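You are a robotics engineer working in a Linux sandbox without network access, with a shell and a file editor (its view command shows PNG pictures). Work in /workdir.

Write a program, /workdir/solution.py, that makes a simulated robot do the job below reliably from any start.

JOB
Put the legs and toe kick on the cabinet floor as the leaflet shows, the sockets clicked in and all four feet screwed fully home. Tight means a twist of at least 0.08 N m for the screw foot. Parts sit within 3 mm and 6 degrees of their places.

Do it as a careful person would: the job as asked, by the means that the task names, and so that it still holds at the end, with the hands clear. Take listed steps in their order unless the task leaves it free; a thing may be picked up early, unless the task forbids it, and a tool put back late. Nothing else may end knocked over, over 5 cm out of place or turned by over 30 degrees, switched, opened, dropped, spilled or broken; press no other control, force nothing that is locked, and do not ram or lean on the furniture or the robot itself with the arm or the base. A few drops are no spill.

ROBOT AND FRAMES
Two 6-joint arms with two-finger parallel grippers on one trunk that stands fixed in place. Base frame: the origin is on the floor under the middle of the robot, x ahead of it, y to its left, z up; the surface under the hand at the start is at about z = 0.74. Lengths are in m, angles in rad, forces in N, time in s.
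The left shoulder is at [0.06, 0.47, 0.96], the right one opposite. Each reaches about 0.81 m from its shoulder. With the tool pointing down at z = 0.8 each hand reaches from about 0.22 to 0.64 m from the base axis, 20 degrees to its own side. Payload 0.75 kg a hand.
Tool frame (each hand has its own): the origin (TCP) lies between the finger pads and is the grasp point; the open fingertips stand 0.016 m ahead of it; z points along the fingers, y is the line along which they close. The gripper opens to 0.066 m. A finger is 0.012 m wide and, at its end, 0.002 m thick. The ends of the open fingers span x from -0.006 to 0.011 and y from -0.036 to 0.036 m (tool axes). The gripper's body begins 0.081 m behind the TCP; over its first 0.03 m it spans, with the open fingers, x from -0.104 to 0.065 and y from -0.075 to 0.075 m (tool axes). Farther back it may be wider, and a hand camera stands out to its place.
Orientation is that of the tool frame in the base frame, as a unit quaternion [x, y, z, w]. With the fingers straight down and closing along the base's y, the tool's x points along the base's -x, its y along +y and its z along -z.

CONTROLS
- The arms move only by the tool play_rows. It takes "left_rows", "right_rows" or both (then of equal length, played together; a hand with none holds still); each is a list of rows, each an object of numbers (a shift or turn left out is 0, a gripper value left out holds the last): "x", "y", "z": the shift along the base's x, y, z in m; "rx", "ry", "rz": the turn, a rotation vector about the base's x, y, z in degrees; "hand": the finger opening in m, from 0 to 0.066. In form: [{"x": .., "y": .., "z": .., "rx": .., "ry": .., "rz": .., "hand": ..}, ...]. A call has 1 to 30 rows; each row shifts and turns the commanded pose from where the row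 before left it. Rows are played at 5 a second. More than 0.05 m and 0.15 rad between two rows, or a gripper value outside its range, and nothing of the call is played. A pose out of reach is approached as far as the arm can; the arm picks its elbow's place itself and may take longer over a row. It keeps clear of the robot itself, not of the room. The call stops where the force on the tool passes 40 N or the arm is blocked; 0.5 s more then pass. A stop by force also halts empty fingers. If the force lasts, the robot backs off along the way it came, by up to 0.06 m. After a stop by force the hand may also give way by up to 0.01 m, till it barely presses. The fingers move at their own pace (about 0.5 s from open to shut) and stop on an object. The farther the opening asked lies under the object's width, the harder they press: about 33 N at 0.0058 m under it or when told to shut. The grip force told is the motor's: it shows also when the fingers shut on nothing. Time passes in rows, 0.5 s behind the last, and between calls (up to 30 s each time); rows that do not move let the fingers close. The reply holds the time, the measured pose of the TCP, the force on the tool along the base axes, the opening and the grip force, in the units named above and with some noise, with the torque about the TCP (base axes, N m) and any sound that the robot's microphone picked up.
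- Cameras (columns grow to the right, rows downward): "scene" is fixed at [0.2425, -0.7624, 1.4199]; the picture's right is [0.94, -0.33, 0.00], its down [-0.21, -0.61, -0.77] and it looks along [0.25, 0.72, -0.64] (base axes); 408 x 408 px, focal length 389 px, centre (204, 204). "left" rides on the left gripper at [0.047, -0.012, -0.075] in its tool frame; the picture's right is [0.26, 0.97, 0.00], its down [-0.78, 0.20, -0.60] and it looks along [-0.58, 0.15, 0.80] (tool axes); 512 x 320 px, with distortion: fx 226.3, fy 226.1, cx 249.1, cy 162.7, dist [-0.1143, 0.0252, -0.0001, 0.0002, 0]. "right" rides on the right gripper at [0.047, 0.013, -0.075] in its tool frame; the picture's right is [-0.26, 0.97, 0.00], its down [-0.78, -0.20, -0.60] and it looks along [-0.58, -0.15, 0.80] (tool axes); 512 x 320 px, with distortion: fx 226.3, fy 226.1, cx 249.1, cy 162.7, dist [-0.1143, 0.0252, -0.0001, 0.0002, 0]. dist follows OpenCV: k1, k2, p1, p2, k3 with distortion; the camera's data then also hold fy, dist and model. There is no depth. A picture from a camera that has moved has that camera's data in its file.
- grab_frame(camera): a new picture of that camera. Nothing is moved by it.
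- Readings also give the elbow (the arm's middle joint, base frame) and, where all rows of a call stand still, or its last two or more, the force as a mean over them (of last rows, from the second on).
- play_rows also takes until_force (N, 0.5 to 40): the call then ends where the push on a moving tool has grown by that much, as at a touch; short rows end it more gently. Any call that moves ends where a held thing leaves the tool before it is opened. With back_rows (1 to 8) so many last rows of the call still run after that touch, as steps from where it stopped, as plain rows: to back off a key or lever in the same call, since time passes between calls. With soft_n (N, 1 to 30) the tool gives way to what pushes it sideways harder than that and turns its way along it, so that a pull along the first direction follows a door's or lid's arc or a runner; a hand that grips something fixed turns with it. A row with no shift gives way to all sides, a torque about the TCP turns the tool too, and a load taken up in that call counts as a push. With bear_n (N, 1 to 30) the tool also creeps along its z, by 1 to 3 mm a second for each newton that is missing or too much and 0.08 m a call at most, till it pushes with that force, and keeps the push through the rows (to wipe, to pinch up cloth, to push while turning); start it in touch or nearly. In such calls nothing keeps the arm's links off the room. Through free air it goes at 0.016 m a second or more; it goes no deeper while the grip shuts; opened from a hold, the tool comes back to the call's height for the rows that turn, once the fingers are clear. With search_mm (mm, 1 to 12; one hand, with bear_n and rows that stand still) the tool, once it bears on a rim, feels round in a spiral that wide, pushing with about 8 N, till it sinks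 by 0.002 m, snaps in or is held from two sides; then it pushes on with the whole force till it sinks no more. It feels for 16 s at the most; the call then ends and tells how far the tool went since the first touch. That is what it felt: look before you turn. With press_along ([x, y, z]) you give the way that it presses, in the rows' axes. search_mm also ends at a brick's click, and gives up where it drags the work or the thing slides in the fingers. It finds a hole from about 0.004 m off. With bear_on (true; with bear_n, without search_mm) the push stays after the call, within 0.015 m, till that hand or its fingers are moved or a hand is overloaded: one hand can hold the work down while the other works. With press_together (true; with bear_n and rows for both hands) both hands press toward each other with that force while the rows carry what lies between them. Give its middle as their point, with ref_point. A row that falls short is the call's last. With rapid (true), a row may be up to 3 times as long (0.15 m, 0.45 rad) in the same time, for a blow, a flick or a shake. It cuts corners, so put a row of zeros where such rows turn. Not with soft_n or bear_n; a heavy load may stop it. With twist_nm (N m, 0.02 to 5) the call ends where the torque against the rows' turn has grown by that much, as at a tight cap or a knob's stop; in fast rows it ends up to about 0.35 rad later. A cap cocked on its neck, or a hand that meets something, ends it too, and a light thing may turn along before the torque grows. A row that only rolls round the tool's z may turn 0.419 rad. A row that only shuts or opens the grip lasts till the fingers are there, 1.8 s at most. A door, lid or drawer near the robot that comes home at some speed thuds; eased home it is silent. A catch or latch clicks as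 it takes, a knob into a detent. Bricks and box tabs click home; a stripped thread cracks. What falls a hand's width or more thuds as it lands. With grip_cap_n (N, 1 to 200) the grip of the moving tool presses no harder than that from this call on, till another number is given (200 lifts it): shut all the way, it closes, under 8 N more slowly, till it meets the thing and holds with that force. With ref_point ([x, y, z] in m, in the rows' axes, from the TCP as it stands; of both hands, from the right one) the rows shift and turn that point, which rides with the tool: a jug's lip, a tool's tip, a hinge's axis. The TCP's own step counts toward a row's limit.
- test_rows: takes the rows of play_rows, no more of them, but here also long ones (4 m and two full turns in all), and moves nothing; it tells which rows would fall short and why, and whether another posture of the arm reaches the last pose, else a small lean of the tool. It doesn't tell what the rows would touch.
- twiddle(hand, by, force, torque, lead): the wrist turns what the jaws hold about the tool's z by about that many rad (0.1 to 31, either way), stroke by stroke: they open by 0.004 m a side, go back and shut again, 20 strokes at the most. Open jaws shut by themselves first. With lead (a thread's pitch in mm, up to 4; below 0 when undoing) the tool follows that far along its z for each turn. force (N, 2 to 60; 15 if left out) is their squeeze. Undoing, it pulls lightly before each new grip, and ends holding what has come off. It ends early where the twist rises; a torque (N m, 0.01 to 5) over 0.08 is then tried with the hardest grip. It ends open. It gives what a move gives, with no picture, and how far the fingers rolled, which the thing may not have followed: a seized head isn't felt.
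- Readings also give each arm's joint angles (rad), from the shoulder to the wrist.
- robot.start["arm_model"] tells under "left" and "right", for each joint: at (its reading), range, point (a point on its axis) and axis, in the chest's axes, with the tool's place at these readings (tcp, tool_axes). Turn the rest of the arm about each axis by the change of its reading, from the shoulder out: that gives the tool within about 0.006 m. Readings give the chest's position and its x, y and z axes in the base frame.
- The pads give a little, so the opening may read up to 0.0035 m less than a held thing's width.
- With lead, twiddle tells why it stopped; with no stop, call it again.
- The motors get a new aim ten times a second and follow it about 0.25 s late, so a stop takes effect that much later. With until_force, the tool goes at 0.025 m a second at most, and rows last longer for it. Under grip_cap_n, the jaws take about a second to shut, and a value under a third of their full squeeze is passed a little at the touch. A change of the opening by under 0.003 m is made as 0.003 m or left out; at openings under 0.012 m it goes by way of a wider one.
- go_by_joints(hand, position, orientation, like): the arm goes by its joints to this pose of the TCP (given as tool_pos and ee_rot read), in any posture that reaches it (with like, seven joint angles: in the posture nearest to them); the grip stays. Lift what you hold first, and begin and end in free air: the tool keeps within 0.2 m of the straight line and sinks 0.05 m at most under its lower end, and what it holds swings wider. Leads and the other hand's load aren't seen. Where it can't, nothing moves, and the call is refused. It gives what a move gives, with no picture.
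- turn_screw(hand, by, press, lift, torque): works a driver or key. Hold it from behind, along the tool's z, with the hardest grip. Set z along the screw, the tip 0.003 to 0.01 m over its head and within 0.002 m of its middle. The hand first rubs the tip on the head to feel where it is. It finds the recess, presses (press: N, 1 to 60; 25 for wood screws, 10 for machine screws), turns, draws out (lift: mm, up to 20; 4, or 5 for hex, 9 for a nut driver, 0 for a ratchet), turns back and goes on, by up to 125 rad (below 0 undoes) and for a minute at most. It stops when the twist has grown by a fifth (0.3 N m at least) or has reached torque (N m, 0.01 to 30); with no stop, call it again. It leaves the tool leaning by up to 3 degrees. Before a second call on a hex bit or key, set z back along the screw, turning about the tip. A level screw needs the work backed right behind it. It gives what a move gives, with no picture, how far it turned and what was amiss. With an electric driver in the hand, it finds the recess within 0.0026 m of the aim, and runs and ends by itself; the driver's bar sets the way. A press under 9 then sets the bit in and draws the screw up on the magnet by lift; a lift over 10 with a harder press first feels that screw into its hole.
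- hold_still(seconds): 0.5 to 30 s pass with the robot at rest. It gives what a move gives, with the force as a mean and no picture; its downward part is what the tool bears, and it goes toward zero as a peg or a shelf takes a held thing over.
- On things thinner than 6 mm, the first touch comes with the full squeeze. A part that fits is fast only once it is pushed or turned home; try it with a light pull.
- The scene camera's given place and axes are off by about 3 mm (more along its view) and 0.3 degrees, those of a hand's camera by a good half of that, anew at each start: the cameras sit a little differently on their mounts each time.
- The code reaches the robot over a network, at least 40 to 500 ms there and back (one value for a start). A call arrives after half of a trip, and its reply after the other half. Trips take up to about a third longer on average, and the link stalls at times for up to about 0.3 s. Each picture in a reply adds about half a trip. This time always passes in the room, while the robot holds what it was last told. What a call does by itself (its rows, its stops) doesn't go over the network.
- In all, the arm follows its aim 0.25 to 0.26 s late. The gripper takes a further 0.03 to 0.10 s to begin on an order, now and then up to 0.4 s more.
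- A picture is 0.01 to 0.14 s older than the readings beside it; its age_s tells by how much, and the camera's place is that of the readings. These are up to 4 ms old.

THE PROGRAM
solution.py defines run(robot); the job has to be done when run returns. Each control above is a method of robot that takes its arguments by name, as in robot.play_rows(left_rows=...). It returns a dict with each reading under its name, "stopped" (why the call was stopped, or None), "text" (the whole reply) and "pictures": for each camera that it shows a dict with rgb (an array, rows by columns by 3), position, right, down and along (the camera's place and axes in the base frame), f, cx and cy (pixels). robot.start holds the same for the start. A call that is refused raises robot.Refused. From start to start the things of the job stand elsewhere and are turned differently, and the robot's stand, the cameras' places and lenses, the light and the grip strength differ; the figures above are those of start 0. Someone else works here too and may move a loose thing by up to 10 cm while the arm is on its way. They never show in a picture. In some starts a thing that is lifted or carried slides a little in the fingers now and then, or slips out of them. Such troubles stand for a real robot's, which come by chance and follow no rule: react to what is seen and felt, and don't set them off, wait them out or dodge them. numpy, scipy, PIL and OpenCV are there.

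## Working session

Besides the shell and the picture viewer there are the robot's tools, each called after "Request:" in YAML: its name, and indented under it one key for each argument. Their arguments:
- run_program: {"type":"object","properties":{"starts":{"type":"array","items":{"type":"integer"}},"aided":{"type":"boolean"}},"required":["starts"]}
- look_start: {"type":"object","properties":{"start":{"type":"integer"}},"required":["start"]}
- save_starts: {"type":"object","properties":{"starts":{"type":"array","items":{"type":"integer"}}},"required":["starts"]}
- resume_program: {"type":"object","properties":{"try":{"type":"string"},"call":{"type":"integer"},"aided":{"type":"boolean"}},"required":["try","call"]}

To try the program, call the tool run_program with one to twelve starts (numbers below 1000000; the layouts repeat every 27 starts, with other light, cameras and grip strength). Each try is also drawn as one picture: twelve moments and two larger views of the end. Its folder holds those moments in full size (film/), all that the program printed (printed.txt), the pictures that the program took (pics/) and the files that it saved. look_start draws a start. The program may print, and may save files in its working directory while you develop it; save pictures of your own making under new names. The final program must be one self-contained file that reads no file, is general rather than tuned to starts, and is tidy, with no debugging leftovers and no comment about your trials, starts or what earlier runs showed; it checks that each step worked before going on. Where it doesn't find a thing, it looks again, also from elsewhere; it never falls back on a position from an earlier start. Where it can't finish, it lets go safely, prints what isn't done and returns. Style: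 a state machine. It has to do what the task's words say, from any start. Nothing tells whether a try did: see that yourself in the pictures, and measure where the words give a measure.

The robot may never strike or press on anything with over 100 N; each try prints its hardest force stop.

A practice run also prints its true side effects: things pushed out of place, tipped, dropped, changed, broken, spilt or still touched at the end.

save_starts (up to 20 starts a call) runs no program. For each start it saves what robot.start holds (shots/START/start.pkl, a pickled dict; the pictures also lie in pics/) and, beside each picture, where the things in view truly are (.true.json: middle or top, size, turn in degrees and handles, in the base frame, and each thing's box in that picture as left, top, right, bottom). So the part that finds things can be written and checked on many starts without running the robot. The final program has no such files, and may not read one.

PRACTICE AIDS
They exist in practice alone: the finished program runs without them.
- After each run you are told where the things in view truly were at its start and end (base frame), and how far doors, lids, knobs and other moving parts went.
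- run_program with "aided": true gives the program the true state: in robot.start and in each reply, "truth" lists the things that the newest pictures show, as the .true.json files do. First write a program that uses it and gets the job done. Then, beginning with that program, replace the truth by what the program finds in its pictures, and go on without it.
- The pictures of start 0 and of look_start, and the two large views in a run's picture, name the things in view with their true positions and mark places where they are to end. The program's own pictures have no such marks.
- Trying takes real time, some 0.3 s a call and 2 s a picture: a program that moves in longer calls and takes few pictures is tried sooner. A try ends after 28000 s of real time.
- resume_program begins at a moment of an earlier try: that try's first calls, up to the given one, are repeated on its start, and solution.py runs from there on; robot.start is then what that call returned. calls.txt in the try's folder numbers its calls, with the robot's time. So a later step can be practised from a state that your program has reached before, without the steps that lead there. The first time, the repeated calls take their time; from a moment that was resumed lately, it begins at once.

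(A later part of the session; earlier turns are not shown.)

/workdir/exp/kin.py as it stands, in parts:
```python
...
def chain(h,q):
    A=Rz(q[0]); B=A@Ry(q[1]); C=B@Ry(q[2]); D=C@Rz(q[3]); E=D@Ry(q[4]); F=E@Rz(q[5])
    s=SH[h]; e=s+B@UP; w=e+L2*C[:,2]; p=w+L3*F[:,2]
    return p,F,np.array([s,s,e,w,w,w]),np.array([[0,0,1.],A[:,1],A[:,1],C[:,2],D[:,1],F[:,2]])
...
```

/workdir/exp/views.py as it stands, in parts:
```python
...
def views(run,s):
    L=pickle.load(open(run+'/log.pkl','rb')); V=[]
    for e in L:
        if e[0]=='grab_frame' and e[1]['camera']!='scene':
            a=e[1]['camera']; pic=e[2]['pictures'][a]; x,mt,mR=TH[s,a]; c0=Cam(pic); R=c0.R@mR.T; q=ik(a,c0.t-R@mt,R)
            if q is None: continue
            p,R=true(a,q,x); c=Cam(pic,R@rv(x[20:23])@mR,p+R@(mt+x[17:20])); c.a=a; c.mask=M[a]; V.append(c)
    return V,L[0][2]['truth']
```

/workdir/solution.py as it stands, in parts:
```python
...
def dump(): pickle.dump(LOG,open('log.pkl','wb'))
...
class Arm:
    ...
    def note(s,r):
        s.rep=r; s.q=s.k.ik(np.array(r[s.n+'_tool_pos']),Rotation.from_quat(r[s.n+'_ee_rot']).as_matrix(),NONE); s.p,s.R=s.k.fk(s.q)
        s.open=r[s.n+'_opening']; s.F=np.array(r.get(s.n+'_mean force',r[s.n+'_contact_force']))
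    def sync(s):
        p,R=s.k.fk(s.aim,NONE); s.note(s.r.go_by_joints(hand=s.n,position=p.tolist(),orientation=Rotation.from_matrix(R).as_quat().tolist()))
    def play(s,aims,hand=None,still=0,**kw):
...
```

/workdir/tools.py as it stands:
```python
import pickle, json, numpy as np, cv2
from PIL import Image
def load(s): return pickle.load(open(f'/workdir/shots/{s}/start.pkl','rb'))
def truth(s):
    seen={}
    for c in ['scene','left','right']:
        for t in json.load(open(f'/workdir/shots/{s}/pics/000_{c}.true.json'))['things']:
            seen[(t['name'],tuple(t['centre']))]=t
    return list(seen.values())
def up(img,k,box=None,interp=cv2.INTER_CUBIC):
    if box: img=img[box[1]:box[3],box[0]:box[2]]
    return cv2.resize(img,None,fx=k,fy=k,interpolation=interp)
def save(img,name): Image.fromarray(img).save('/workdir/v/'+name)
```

View /workdir/v/a.png

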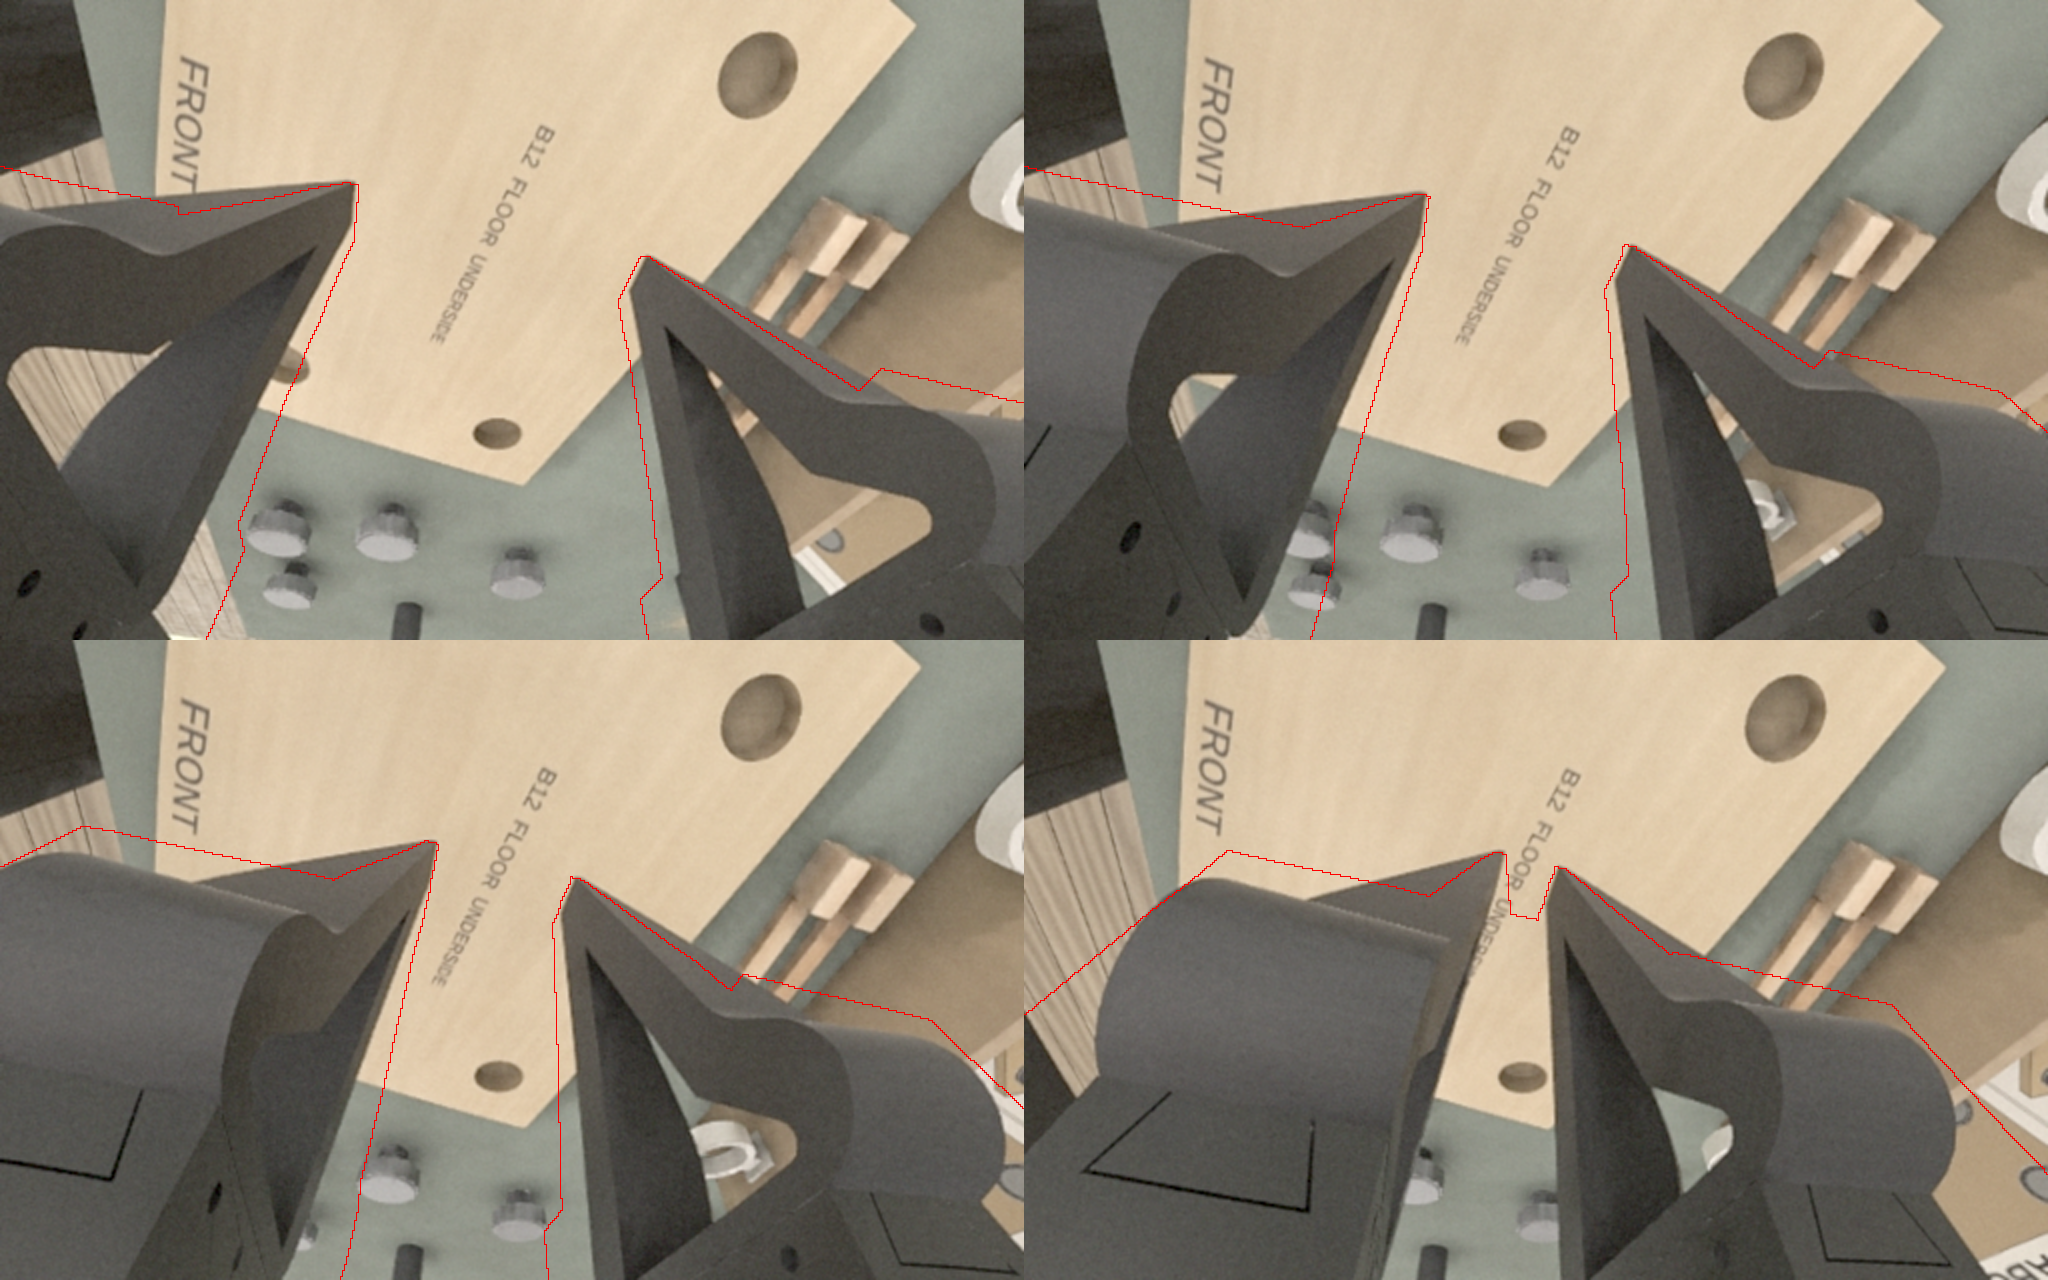

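```bash
cd /workdir; cat > src/10_geometry.py <<'E'
"""Fit four sockets, four legs, the toe kick and four screw feet to the cabinet floor.

The hand cameras find the things, and the floor's known outline serves to calibrate the arms.
A state machine (class Job) then works through the leaflet's steps and checks each of them.
Units are metres, radians and newtons; poses are in the base frame unless named otherwise.
"""
from itertools import product

import cv2
import numpy as np
from scipy.optimize import least_squares
from scipy.spatial.transform import Rotation

TABLE = 0.74
UP = np.array([0.0, 0.0, 1.0])
DOWN = np.diag([-1.0, 1.0, -1.0])


class Trouble(Exception):
    """A step did not work; the state machine takes stock and tries again."""


# ---------------------------------------------------------------- poses

def rot_x(angle):
    c, s = np.cos(angle), np.sin(angle)
    return np.array([[1, 0, 0], [0, c, -s], [0, s, c]])


def rot_y(angle):
    c, s = np.cos(angle), np.sin(angle)
    return np.array([[c, 0, s], [0, 1, 0], [-s, 0, c]])


def rot_z(angle):
    c, s = np.cos(angle), np.sin(angle)
    return np.array([[c, -s, 0], [s, c, 0], [0, 0, 1]])


def matrix_of(turn):
    return cv2.Rodrigues(np.array(turn, float))[0]


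def turn_of(matrix):
    return Rotation.from_matrix(matrix).as_rotvec()


def length(vectors):
    return np.linalg.norm(vectors, axis=-1)


def unit(vectors):
    return vectors / np.maximum(length(vectors), 1e-12)[..., None]


def wrap(angle):
    return (angle + np.pi) % (2 * np.pi) - np.pi


def circle(count):
    """Level unit vectors, evenly spread."""
    angles = np.arange(count) * 2 * np.pi / count
    return np.c_[np.cos(angles), np.sin(angles), np.zeros(count)]


def lattice(*axes):
    """All combinations of the values given for each coordinate."""
    return np.stack(np.meshgrid(*axes, indexing="ij"), -1).reshape(-1, len(axes)).astype(float)


class Pose:
    """A place p and an orientation R; `pose @ x` carries another pose or points along."""

    def __init__(self, p, R=np.eye(3)):
        self.p, self.R = np.array(p, float), R

    def __matmul__(self, other):
        if isinstance(other, Pose):
            return Pose(self @ other.p, self.R @ other.R)
        return np.asarray(other) @ self.R.T + self.p

    @property
    def inverse(self):
        return Pose(-self.R.T @ self.p, self.R.T)

    @property
    def yaw(self):
        return np.arctan2(self.R[1, 0], self.R[0, 0])

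    @property
    def lean(self):
        """Angle between the own z axis and the vertical."""
        return np.arccos(np.clip(self.R[2, 2], -1, 1))

    def shifted(self, shift):
        return Pose(self.p + shift, self.R)

    def nudged(self, twist):
        """Shifted by twist[:3] and turned about its own origin by twist[3:]."""
        return Pose(self.p + twist[:3], matrix_of(twist[3:]) @ self.R)

    def way_to(self, other):
        return np.r_[other.p - self.p, turn_of(other.R @ self.R.T)]


def upright(x, y, z=TABLE, yaw=0.0):
    return Pose([x, y, z], rot_z(yaw))


E
cat > src/20_shapes.py <<'E'
# ---------------------------------------------------------------- shapes

class Cylinder:
    def __init__(self, radius, low, high, x=0.0, y=0.0):
        self.radius, self.half = radius, (high - low) / 2
        self.middle = np.array([x, y, (low + high) / 2])
        levels = np.linspace(-self.half, self.half, 2 + int(self.half / 0.008))
        self.skin = np.vstack([self.middle + circle(16) * radius + z * UP for z in levels])

    def distance(self, points):
        d = points - self.middle
        return box_distance(np.stack([length(d[..., :2]) - self.radius, abs(d[..., 2]) - self.half], -1))

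    def crossed(self, eye, rays):
        """Which of the rays from the eye meet the solid."""
        eye = eye - self.middle
        square = (rays[:, :2] ** 2).sum(1) + 1e-18
        nearest = -(rays[:, :2] @ eye[:2]) / square
        room = nearest ** 2 - (eye[:2] @ eye[:2] - self.radius ** 2) / square
        chord = np.sqrt(np.maximum(room, 0))
        caps = (np.array([[-self.half], [self.half]]) - eye[2]) / (rays[:, 2] + 1e-12)
        return np.maximum(nearest - chord, caps.min(0)) < np.minimum(nearest + chord, caps.max(0))

    def edges(self, eye):
        """Points of the silhouette, their tangents and directions that lead out of the solid."""
        eye, around, found = eye - self.middle, circle(48), []
        for sign in (-1, 1):
            rim = around * self.radius + sign * self.half * UP
            keep = (around @ eye > self.radius) != (sign * eye[2] > self.half)
            found.append((rim[keep], np.cross(UP, around[keep]), around[keep] + sign * UP))
        if length(eye[:2]) > 1.05 * self.radius:
            levels = np.arange(0.002 - self.half, self.half - 0.001, 0.003)[:, None]
            for sign in (-1, 1):
                out = rot_z(sign * np.arccos(self.radius / length(eye[:2]))) @ unit(eye * [1, 1, 0])
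                side = out * self.radius + levels * UP
                found.append((side, 0 * side + UP, 0 * side + out))
        points, tangents, outward = map(np.vstack, zip(*found))
        return points + self.middle, tangents, outward


class Box:
    def __init__(self, low, high):
        self.middle, self.half = np.add(low, high) / 2, np.subtract(high, low) / 2
        self.skin = self.middle + lattice(*[np.linspace(-h, h, 2 + int(h / 0.01)) for h in self.half])

    def distance(self, points):
        return box_distance(abs(points - self.middle) - self.half)

    def crossed(self, eye, rays):
        walls = (np.array([-self.half, self.half])[:, None] + self.middle - eye) / (rays + 1e-12)
        return walls.min(0).max(1) < walls.max(0).min(1)

    def edges(self, eye):
        eye, axes, found = eye - self.middle, np.eye(3), []
        for along, first, second in product(range(3), (-1, 1), (-1, 1)):
            i, j = (along + 1) % 3, (along + 2) % 3
            if (first * eye[i] > self.half[i]) != (second * eye[j] > self.half[j]):
                out = first * axes[i] + second * axes[j]
                steps = np.arange(0.003 - self.half[along], self.half[along] - 0.002, 0.004)[:, None]
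                edge = out * self.half + steps * axes[along]
                found.append((edge, 0 * edge + axes[along], 0 * edge + out))
        points, tangents, outward = map(np.vstack, zip(*found))
        return points + self.middle, tangents, outward


def box_distance(beyond):
    """Signed distance, from how far a point lies beyond each pair of faces."""
    return length(np.maximum(beyond, 0)) + np.minimum(beyond.max(-1), 0)


def across(eye, points, tangents, outward):
    """For edge points, the outward direction square to both the edge and the line of sight."""
    normals = unit(np.cross(tangents, points - eye))
    return normals * np.sign((normals * outward).sum(1))[:, None]


class Shape:
    """A union of boxes and upright cylinders, with its origin at the bottom."""

    def __init__(self, name, pieces):
        self.name, self.pieces = name, pieces
        self.skin = np.vstack([piece.skin for piece in pieces])
        self.height = self.skin[:, 2].max()
        self.radius = length(self.skin[:, :2]).max()

    def distance(self, points):
        return np.min([piece.distance(points) for piece in self.pieces], 0)

    def outline(self, eye):
        """The silhouette as seen from the eye: points and outward normals."""
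        points, tangents, outward = map(np.vstack, zip(*[piece.edges(eye) for piece in self.pieces]))
        normals = across(eye, points, tangents, outward)
        rays = points + 0.0007 * normals - eye
        free = ~np.any([piece.crossed(eye, rays) for piece in self.pieces], 0)
        return points[free], normals[free]


HOLES = np.array([[-0.11, -0.05, 0], [0.11, -0.05, 0], [-0.11, 0.08, 0], [0.11, 0.08, 0]])
FLOOR_HALF = np.array([0.152, 0.12, 0.0])
FLOOR_THICKNESS = 0.018
HOLE_RADIUS = 0.0146


class FloorShape(Shape):
    """The floor, told by the edges of its top face; its FRONT edge lies toward -y."""

    def __init__(self):
        super().__init__("cabinet floor", [Box(-FLOOR_HALF, FLOOR_HALF + FLOOR_THICKNESS * UP)])
        points, outward = [], []
        for sign in (-1, 1):
            for side, out in ((lattice(np.arange(-0.146, 0.147, 0.004), [sign * FLOOR_HALF[1]], [0]), [0, sign, 0]),
                              (lattice([sign * FLOOR_HALF[0]], np.arange(-0.114, 0.115, 0.004), [0]), [sign, 0, 0])):
                points.append(side)
                outward.append(0 * side + out)
        for hole in HOLES:
            points.append(hole + HOLE_RADIUS * circle(32))
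            outward.append(-circle(32))
        self.rim, self.outward = np.vstack(points) + FLOOR_THICKNESS * UP, np.vstack(outward)

    def outline(self, eye):
        return self.rim, across(eye, self.rim, np.cross(UP, self.outward), self.outward)


FLOOR = FloorShape()
E
cat > src/40_arm.py <<'E'
# ---------------------------------------------------------------- arms

UPPER_ARM, ELBOW_SET = np.hypot(0.05955, 0.3), np.arctan2(0.05955, 0.3)
FOREARM, WRIST_TO_TCP = 0.3, 0.1997
JOINT_LOW = np.array([-2.9, -1.2, 0.42, -2.9, -1.7, -2.95])
JOINT_HIGH = np.array([2.9, 1.19, 2.9, 2.9, 2.1, 2.95])
STIFFNESS = np.array([32, 200, 170, 7.8, 28, 7.8])
OPEN = 0.066
# How far the true arm may differ from its readings: joint zeros, bending under its own weight,
# link lengths, lean and place of the shoulder, place and aim of the camera.
ERROR_SPREAD = np.repeat([0.02, 0.05, 0.02, 0.01, 0.003, 0.006, 0.006, 0.002, 0.005], [3, 3, 2, 2, 2, 2, 3, 3, 3])


def weight_on(q):
    """Measures of the gravity torque on the second to fifth joint."""
    upper, fore = q[1] + ELBOW_SET, q[1] + q[2]
    hand = np.cos(q[4]) * np.sin(fore) + np.sin(q[4]) * np.cos(q[3]) * np.cos(fore)
    elbow = 1.27 * FOREARM * np.sin(fore) + 0.054 * hand
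    return np.array([2.05 * UPPER_ARM * np.sin(upper) + elbow, elbow,
                     -np.sin(q[3]) * np.sin(q[4]) * np.sin(fore),
                     np.cos(q[4]) * np.cos(q[3]) * np.sin(fore) + np.sin(q[4]) * np.cos(fore)])


def sag(q):
    """How far the joints hang beyond their aim."""
    return np.array([0, 0.004 + 0.023 * weight_on(q)[0], 0.007, 0, 0, 0])


def stiction(q):
    """How far the aim must lead a joint before it moves."""
    return np.array([0.003, 0.008 + 0.011 * weight_on(q)[0], 0.006, 0.004, 0.005, 0.004])


class Chain:
    """Kinematics of one arm, from its joint readings to its tool, with a set of errors."""

    def __init__(self, side, errors=0 * ERROR_SPREAD):
        self.errors = errors
        self.shoulder = Pose(errors[14:17] + [0.06, 0.47 * side, 0.96], matrix_of([*errors[12:14], 0]))
        self.upper, self.fore = UPPER_ARM + errors[10], FOREARM + errors[11]

    def bend(self, q):
        return self.errors[:6] + np.r_[0, self.errors[6:10] * (weight_on(q) - [0.6, 0.35, 0, 0]), 0]

    def pose(self, q):
        q = q + self.bend(q)
        upper, fore = (rot_z(q[0]) @ rot_y(q[1] + angle) for angle in (ELBOW_SET, q[2]))
        hand = fore @ rot_z(q[3]) @ rot_y(q[4]) @ rot_z(q[5])
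        return self.shoulder @ Pose((self.upper * upper + self.fore * fore + WRIST_TO_TCP * hand)[:, 2], hand)

    def solve(self, pose):
        """Joint readings for a tool pose, elbow up; a stretched arm if it is too far."""
        pose = self.shoulder.inverse @ pose
        wrist = pose @ [0, 0, -WRIST_TO_TCP]
        cosine = (wrist @ wrist - self.upper ** 2 - self.fore ** 2) / (2 * self.upper * self.fore)
        elbow = np.arccos(np.clip(cosine, -1, 1))
        upper = (np.arctan2(length(wrist[:2]), wrist[2])
                 - np.arctan2(self.fore * np.sin(elbow), self.upper + self.fore * np.cos(elbow)))
        swing = np.arctan2(wrist[1], wrist[0])
        hand = (rot_z(swing) @ rot_y(upper + elbow)).T @ pose.R
        q = np.array([swing, upper - ELBOW_SET, elbow + ELBOW_SET, np.arctan2(hand[1, 2], hand[0, 2]),
                      np.arccos(np.clip(hand[2, 2], -1, 1)), np.arctan2(hand[2, 1], -hand[2, 0])])
        return q - self.bend(q - self.bend(q))

    def joints(self, pose):
        """As solve, but None where the arm cannot take that pose."""
        q = self.solve(pose)
        return q if np.all((q > JOINT_LOW) & (q < JOINT_HIGH)) else None

    def give(self, q, force):
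        """How far the aim must lead the joints for the tool to push with this force."""
        here = self.pose(q).p
        return np.array([(self.pose(q + 1e-4 * d).p - here) @ force / 1e-4 for d in np.eye(6)]) / STIFFNESS


def camera_pose(picture):
    axes = np.array([picture["right"], picture["down"], picture["along"]], float).T
    return Pose(picture["position"], Rotation.from_matrix(axes).as_matrix())


class Arm:
    """One arm: its readings, and moves that allow for the sag and friction of its joints."""

    def __init__(self, robot, name):
        self.robot, self.name = robot, name
        self.side = 1 if name == "left" else -1
        self.ideal = self.chain = Chain(self.side)
        self.heard = ""
        self.note(robot.start)
        self.mount = self.ideal.pose(self.q).inverse @ camera_pose(robot.start["pictures"][name])
        self.aim, self.lead = self.q - sag(self.q), np.zeros(6)

    def note(self, reply):
        self.q = self.ideal.solve(Pose(reply[self.name + "_tool_pos"],
                                       Rotation.from_quat(reply[self.name + "_ee_rot"]).as_matrix()))
        self.opening = reply[self.name + "_opening"]
        self.force = np.array(reply.get(self.name + "_mean force", reply[self.name + "_contact_force"]))
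        self.heard += " ".join(line for line in reply["text"].split("\n") if "heard" in line)

    @property
    def pose(self):
        return self.chain.pose(self.q)

    def camera_on(self, chain):
        """The camera's pose in the tool frame."""
        return self.mount.nudged(chain.errors[17:])

    def stance(self, place, tilt=0.0, spin=0.0):
        """Tool pose at a place, fingers down but tilted away from the shoulder, spun about themselves."""
        away = place - self.chain.shoulder.p
        return Pose(place, rot_z(np.arctan2(away[1], away[0])) @ rot_y(-tilt) @ rot_z(spin) @ DOWN)

    def engage(self):
        """Command a known pose, which all later rows count from."""
        self.aim, self.lead = self.q - sag(self.q), np.zeros(6)
        pose = self.ideal.pose(self.aim)
        self.note(self.robot.go_by_joints(hand=self.name, position=pose.p.tolist(),
                                          orientation=Rotation.from_matrix(pose.R).as_quat().tolist()))

    def play(self, aims, hand=None, rest=0, **options):
        """Command these joint aims one after another; returns why that was stopped, if it was."""
        steps, last = [], self.aim
        for aim in aims:
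            way = self.ideal.pose(last).way_to(self.ideal.pose(aim))
            count = 1 + int(max(length(way[:3]) / 0.04, length(way[3:]) / 0.13, abs(aim - last).max() / 0.13))
            steps += list(np.linspace(last, aim, count + 1)[1:])
            last = aim
        steps += [last] * rest
        for first in range(0, len(steps), 30):
            rows = []
            for aim in steps[first:first + 30]:
                way = self.ideal.pose(self.aim).way_to(self.ideal.pose(aim))
                rows.append(dict(zip(("x", "y", "z", "rx", "ry", "rz"), np.r_[way[:3], np.degrees(way[3:])].tolist())))
                self.lead = np.clip(self.lead + aim + sag(aim) - self.aim - sag(self.aim), -stiction(aim), stiction(aim))
                self.aim = aim
            if hand is not None:
                rows[0]["hand"] = float(hand)
            reply = self.robot.play_rows(**{self.name + "_rows": rows}, **options)
            self.note(reply)
            if reply["stopped"]:
                self.aim, self.lead = self.q.copy(), np.zeros(6)
                return reply["stopped"]
        return None

    def follow(self, path, **options):
        """Bring the joints themselves along a path, by aims that lead them."""
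        aims, last, aim, lead = [], self.q, self.aim, self.lead
        for q in path:
            moves = abs(q - last) > 0.0015
            needed = np.where(moves, np.sign(q - last) * stiction(q), lead)
            aim = aim + (q - last) * moves + 0.85 * (needed - lead) - (sag(q) - sag(last))
            aims.append(aim)
            last, lead = np.where(moves, q, last), needed
        stopped = self.play(aims, **options)
        if not stopped:
            self.lead = lead
        return stopped

    def line(self, start, goal, step=0.02):
        """Joint path for a straight way of the tool, or None if part of it is out of reach."""
        way = start.way_to(goal)
        count = 1 + int(max(length(way[:3]) / step, length(way[3:]) / 0.12))
        path = [self.chain.joints(start.nudged(way * (i + 1) / count)) for i in range(count)]
        return None if any(q is None for q in path) else path

    def move(self, goal, step=0.02, **options):
        path = self.line(self.pose, goal, step)
        if path is None:
            raise Trouble(f"the {self.name} arm does not reach a pose")
        return self.follow(path, **options)

    def settle(self, goal, within=0.0008, tries=4):
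        """Correct until the tool is at the goal; returns the way that is left."""
        for _ in range(tries):
            way = self.pose.way_to(goal)
            if length(way[:2]) < within and abs(way[2]) < 2.5 * within and length(way[3:]) < 15 * within:
                break
            self.move(goal, rest=1)
        return self.pose.way_to(goal)

    def set_fingers(self, opening):
        self.play([], hand=opening, rest=3)

    def bearing(self, q, force):
        """The aim at which the tool, held at joints q, presses down with this force."""
        give = self.chain.give(q, -UP)
        return q - sag(q) + give * force + np.sign(give) * stiction(q) * (abs(give) > 2e-4)


E
cat > exp/s1.py <<'E'
import pickle
def viewpoint(arm,target,height,tilt,spin,roll=0):
    ray=arm.mount.R@unit(np.array([0,-.3,1.]))
    for t in np.arange(tilt,70,5.):
        R=(arm.stance(np.r_[target,TABLE],np.radians(t),0)@Pose([0,0,0],rot_x(np.radians(roll))@rot_z(np.radians(-spin*arm.side)))).R
        eye=R@arm.mount.p; d=R@ray
        p=np.r_[target,TABLE]-d*((TABLE-height-eye[2])/d[2])-eye
        q=arm.chain.joints(Pose(p,R))
        if q is not None and q[2]>.55: return q,t
FLOOR_LOOKS=[(1.05,10,0,0),(1.02,15,75,0),(1.0,25,150,0),(.94,0,30,0),(.96,35,0,0),(.98,10,-20,20),(1.02,15,-75,0),(1.0,25,-150,0)]
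SIDE_LOOKS=[((.62,.12),1.03,10,-45),((.64,.30),1.02,0,0),((.62,.44),1.02,0,50),((.40,.42),1.04,-15,0),((.38,.28),1.02,0,60)]
def run(robot):
    out=dict(start=robot.start,pics=[])
    arms=[Arm(robot,n) for n in('left','right')]
    f=[t for t in robot.start['truth'] if t['name']=='cabinet floor'][0]; c=np.array(f['centre'][:2])
    for a in arms: a.engage()
    park=lambda a:a.follow([a.chain.joints(a.stance(np.array([.3,.42*a.side,1.03])))])
    park(arms[1])
    for a in arms:
        for tg,l in [(c+[0,.03*a.side],l) for l in FLOOR_LOOKS]+[((l[0][0],l[0][1]*a.side),l[1:]) for l in SIDE_LOOKS]:
            q,t=viewpoint(a,tg,*l); s=a.follow([q],rest=1)
            if s: print(s)
            r=robot.grab_frame(camera=a.name); out['pics'].append((a.name,r['pictures'][a.name],a.q,r['truth']))
        park(a)
    out['scene']=robot.grab_frame(camera='scene')
    pickle.dump(out,open('survey.pkl','wb'))
E
cat src/10_geometry.py src/20_shapes.py src/40_arm.py exp/s1.py > solution.py
python - <<'E'
from solution import *
import tools
np.set_printoptions(precision=2,suppress=True,linewidth=170)
class R: start=tools.load(0)
for n in('left','right'):
    a=Arm(R,n)
    for tg,l in [((.42,0),l) for l in FLOOR_LOOKS]+[((.49,-.1*a.side),l) for l in FLOOR_LOOKS]+[((l[0][0],l[0][1]*a.side),l[1:]) for l in SIDE_LOOKS]:
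        r=viewpoint(a,tg,*l); print(n,tg,l,r and (r[0],r[1],a.chain.pose(r[0]).p))
E
```

```text
left (0.42, 0) (1.05, 10, 0, 0) (array([-0.98,  0.16,  1.41,  0.01,  1.4 , -0.06]), np.float64(10.0), array([0.31, 0.1 , 1.05]))
left (0.42, 0) (1.02, 15, 75, 0) (array([-1.1 ,  0.4 ,  1.17,  0.05,  1.31, -1.49]), np.float64(15.0), array([0.31, 0.01, 1.02]))
left (0.42, 0) (1.0, 25, 150, 0) (array([-0.96,  0.37,  1.32,  0.02,  1.01, -2.67]), np.float64(25.0), array([0.38, 0.02, 1.  ]))
left (0.42, 0) (0.94, 0, 30, 0) (array([-0.98,  0.8 ,  0.72,  0.  ,  1.62, -0.59]), np.float64(0.0), array([0.37, 0.01, 0.94]))
left (0.42, 0) (0.96, 35, 0, 0) (array([-1.04, -0.4 ,  2.44,  0.15,  0.5 , -0.24]), np.float64(35.0), array([0.23, 0.2 , 0.96]))
left (0.42, 0) (0.98, 10, -20, 20) (array([-0.55,  0.4 ,  1.32, -0.39,  1.4 ,  0.82]), np.float64(10.0), array([0.43, 0.16, 0.98]))
left (0.42, 0) (1.02, 15, -75, 0) (array([-0.74,  0.24,  1.42, -0.05,  1.23,  1.5 ]), np.float64(15.0), array([0.41, 0.14, 1.02]))
left (0.42, 0) (1.0, 25, -150, 0) (array([-0.8 ,  0.32,  1.4 , -0.06,  0.99,  2.76]), np.float64(25.0), array([0.42, 0.08, 1.  ]))
left (0.49, -0.1) (1.05, 10, 0, 0) (array([-0.98,  0.42,  1.04,  0.01,  1.42, -0.06]), np.float64(15.0), array([0.36, 0.03, 1.05]))
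left (0.49, -0.1) (1.02, 15, 75, 0) (array([-1.1 ,  0.55,  0.97,  0.08,  1.2 , -1.5 ]), np.float64(25.0), array([ 0.34, -0.05,  1.02]))
left (0.49, -0.1) (1.0, 25, 150, 0) (array([-0.96,  0.74,  0.72,  0.02,  1.16, -2.66]), np.float64(30.0), array([ 0.43, -0.06,  1.  ]))
left (0.49, -0.1) (0.94, 0, 30, 0) (array([-1.  ,  0.88,  0.6 ,  0.02,  1.4 , -0.6 ]), np.float64(15.0), array([ 0.4 , -0.05,  0.94]))
left (0.49, -0.1) (0.96, 35, 0, 0) (array([-1.  ,  0.  ,  2.04,  0.1 ,  0.49, -0.15]), np.float64(35.0), array([0.31, 0.1 , 0.96]))
left (0.49, -0.1) (0.98, 10, -20, 20) (array([-0.6 ,  0.73,  0.79, -0.41,  1.5 ,  0.73]), np.float64(15.0), array([0.48, 0.08, 0.98]))
left (0.49, -0.1) (1.02, 15, -75, 0) (array([-0.76,  0.52,  0.99, -0.06,  1.29,  1.48]), np.float64(20.0), array([0.46, 0.07, 1.02]))
left (0.49, -0.1) (1.0, 25, -150, 0) (array([-0.82,  0.65,  0.88, -0.06,  1.09,  2.73]), np.float64(30.0), array([0.48, 0.  , 1.  ]))
left (0.62, 0.12) (1.03, 10, -45) (array([-0.47,  0.51,  0.94, -0.02,  1.51,  0.88]), np.float64(10.0), array([0.53, 0.23, 1.03]))
left (0.64, 0.3) (1.02, 0, 0) (array([-0.32,  0.68,  0.68,  0.  ,  1.78, -0.04]), np.float64(0.0), array([0.56, 0.3 , 1.02]))
left (0.62, 0.44) (1.02, 0, 50) (array([-0.19,  0.71,  0.63,  0.  ,  1.81, -1.01]), np.float64(0.0), array([0.58, 0.37, 1.02]))
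left (0.4, 0.42) (1.04, -15, 0) (array([-0.2 ,  0.11,  1.52, -0.01,  1.77, -0.06]), np.float64(-15.0), array([0.39, 0.4 , 1.04]))
left (0.38, 0.28) (1.02, 0, 60) (array([-0.75,  0.01,  1.69,  0.  ,  1.44, -1.26]), np.float64(0.0), array([0.32, 0.22, 1.02]))
right (0.42, 0) (1.05, 10, 0, 0) (array([ 0.98,  0.15,  1.42, -0.01,  1.39,  0.06]), np.float64(10.0), array([ 0.31, -0.11,  1.05]))
right (0.42, 0) (1.02, 15, 75, 0) (array([ 1.1 ,  0.4 ,  1.17, -0.05,  1.31,  1.5 ]), np.float64(15.0), array([ 0.31, -0.01,  1.02]))
right (0.42, 0) (1.0, 25, 150, 0) (array([ 0.96,  0.38,  1.31, -0.02,  1.02,  2.67]), np.float64(25.0), array([ 0.38, -0.02,  1.  ]))
right (0.42, 0) (0.94, 0, 30, 0) (array([0.98, 0.79, 0.74, 0.  , 1.61, 0.59]), np.float64(0.0), array([ 0.37, -0.01,  0.94]))
right (0.42, 0) (0.96, 35, 0, 0) (array([ 1.05, -0.41,  2.45, -0.15,  0.5 ,  0.24]), np.float64(35.0), array([ 0.23, -0.2 ,  0.96]))
right (0.42, 0) (0.98, 10, -20, 20) (array([ 1.26,  0.39,  1.36, -0.39,  1.37,  0.09]), np.float64(10.0), array([ 0.28, -0.04,  0.98]))
right (0.42, 0) (1.02, 15, -75, 0) (array([ 0.73,  0.23,  1.42,  0.05,  1.23, -1.5 ]), np.float64(15.0), array([ 0.41, -0.14,  1.02]))
right (0.42, 0) (1.0, 25, -150, 0) (array([ 0.8 ,  0.33,  1.39,  0.06,  0.99, -2.76]), np.float64(25.0), array([ 0.42, -0.08,  1.  ]))
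right (0.49, 0.1) (1.05, 10, 0, 0) (array([ 0.98,  0.41,  1.06, -0.01,  1.41,  0.06]), np.float64(15.0), array([ 0.35, -0.04,  1.05]))
right (0.49, 0.1) (1.02, 15, 75, 0) (array([ 1.11,  0.55,  0.97, -0.08,  1.2 ,  1.51]), np.float64(25.0), array([0.34, 0.05, 1.02]))
right (0.49, 0.1) (1.0, 25, 150, 0) (array([ 0.96,  0.76,  0.69, -0.02,  1.17,  2.66]), np.float64(30.0), array([0.43, 0.06, 1.  ]))
right (0.49, 0.1) (0.94, 0, 30, 0) (array([ 1.  ,  0.86,  0.63, -0.02,  1.39,  0.6 ]), np.float64(15.0), array([0.4 , 0.05, 0.94]))
right (0.49, 0.1) (0.96, 35, 0, 0) (array([ 1.  , -0.01,  2.05, -0.1 ,  0.49,  0.15]), np.float64(35.0), array([ 0.3 , -0.11,  0.96]))
right (0.49, 0.1) (0.98, 10, -20, 20) (array([ 1.22,  0.7 ,  0.84, -0.41,  1.47,  0.01]), np.float64(15.0), array([0.33, 0.03, 0.98]))
right (0.49, 0.1) (1.02, 15, -75, 0) (array([ 0.76,  0.52,  0.99,  0.06,  1.28, -1.48]), np.float64(20.0), array([ 0.46, -0.07,  1.02]))
right (0.49, 0.1) (1.0, 25, -150, 0) (array([ 0.82,  0.66,  0.87,  0.06,  1.09, -2.73]), np.float64(30.0), array([ 0.48, -0.  ,  1.  ]))
right (0.62, -0.12) (1.03, 10, -45) (array([ 0.46,  0.51,  0.95,  0.02,  1.51, -0.88]), np.float64(10.0), array([ 0.53, -0.23,  1.03]))
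right (0.64, -0.3) (1.02, 0, 0) (array([0.32, 0.66, 0.71, 0.  , 1.77, 0.04]), np.float64(0.0), array([ 0.56, -0.3 ,  1.02]))
right (0.62, -0.44) (1.02, 0, 50) (array([0.19, 0.7 , 0.64, 0.  , 1.8 , 1.01]), np.float64(0.0), array([ 0.58, -0.37,  1.02]))
right (0.4, -0.42) (1.04, -15, 0) (array([0.2 , 0.11, 1.53, 0.01, 1.77, 0.06]), np.float64(-15.0), array([ 0.39, -0.4 ,  1.04]))
right (0.38, -0.28) (1.02, 0, 60) (array([0.76, 0.01, 1.7 , 0.  , 1.44, 1.27]), np.float64(0.0), array([ 0.32, -0.22,  1.02]))
```

```bash
cd /workdir; sed -i 's/rot_x(np.radians(roll))/rot_x(np.radians(roll*arm.side))/; s/(.96,35,0,0)/(.92,25,0,0)/' exp/s1.py; cat src/10_geometry.py src/20_shapes.py src/40_arm.py exp/s1.py > solution.py
```

```text
(no output)
```

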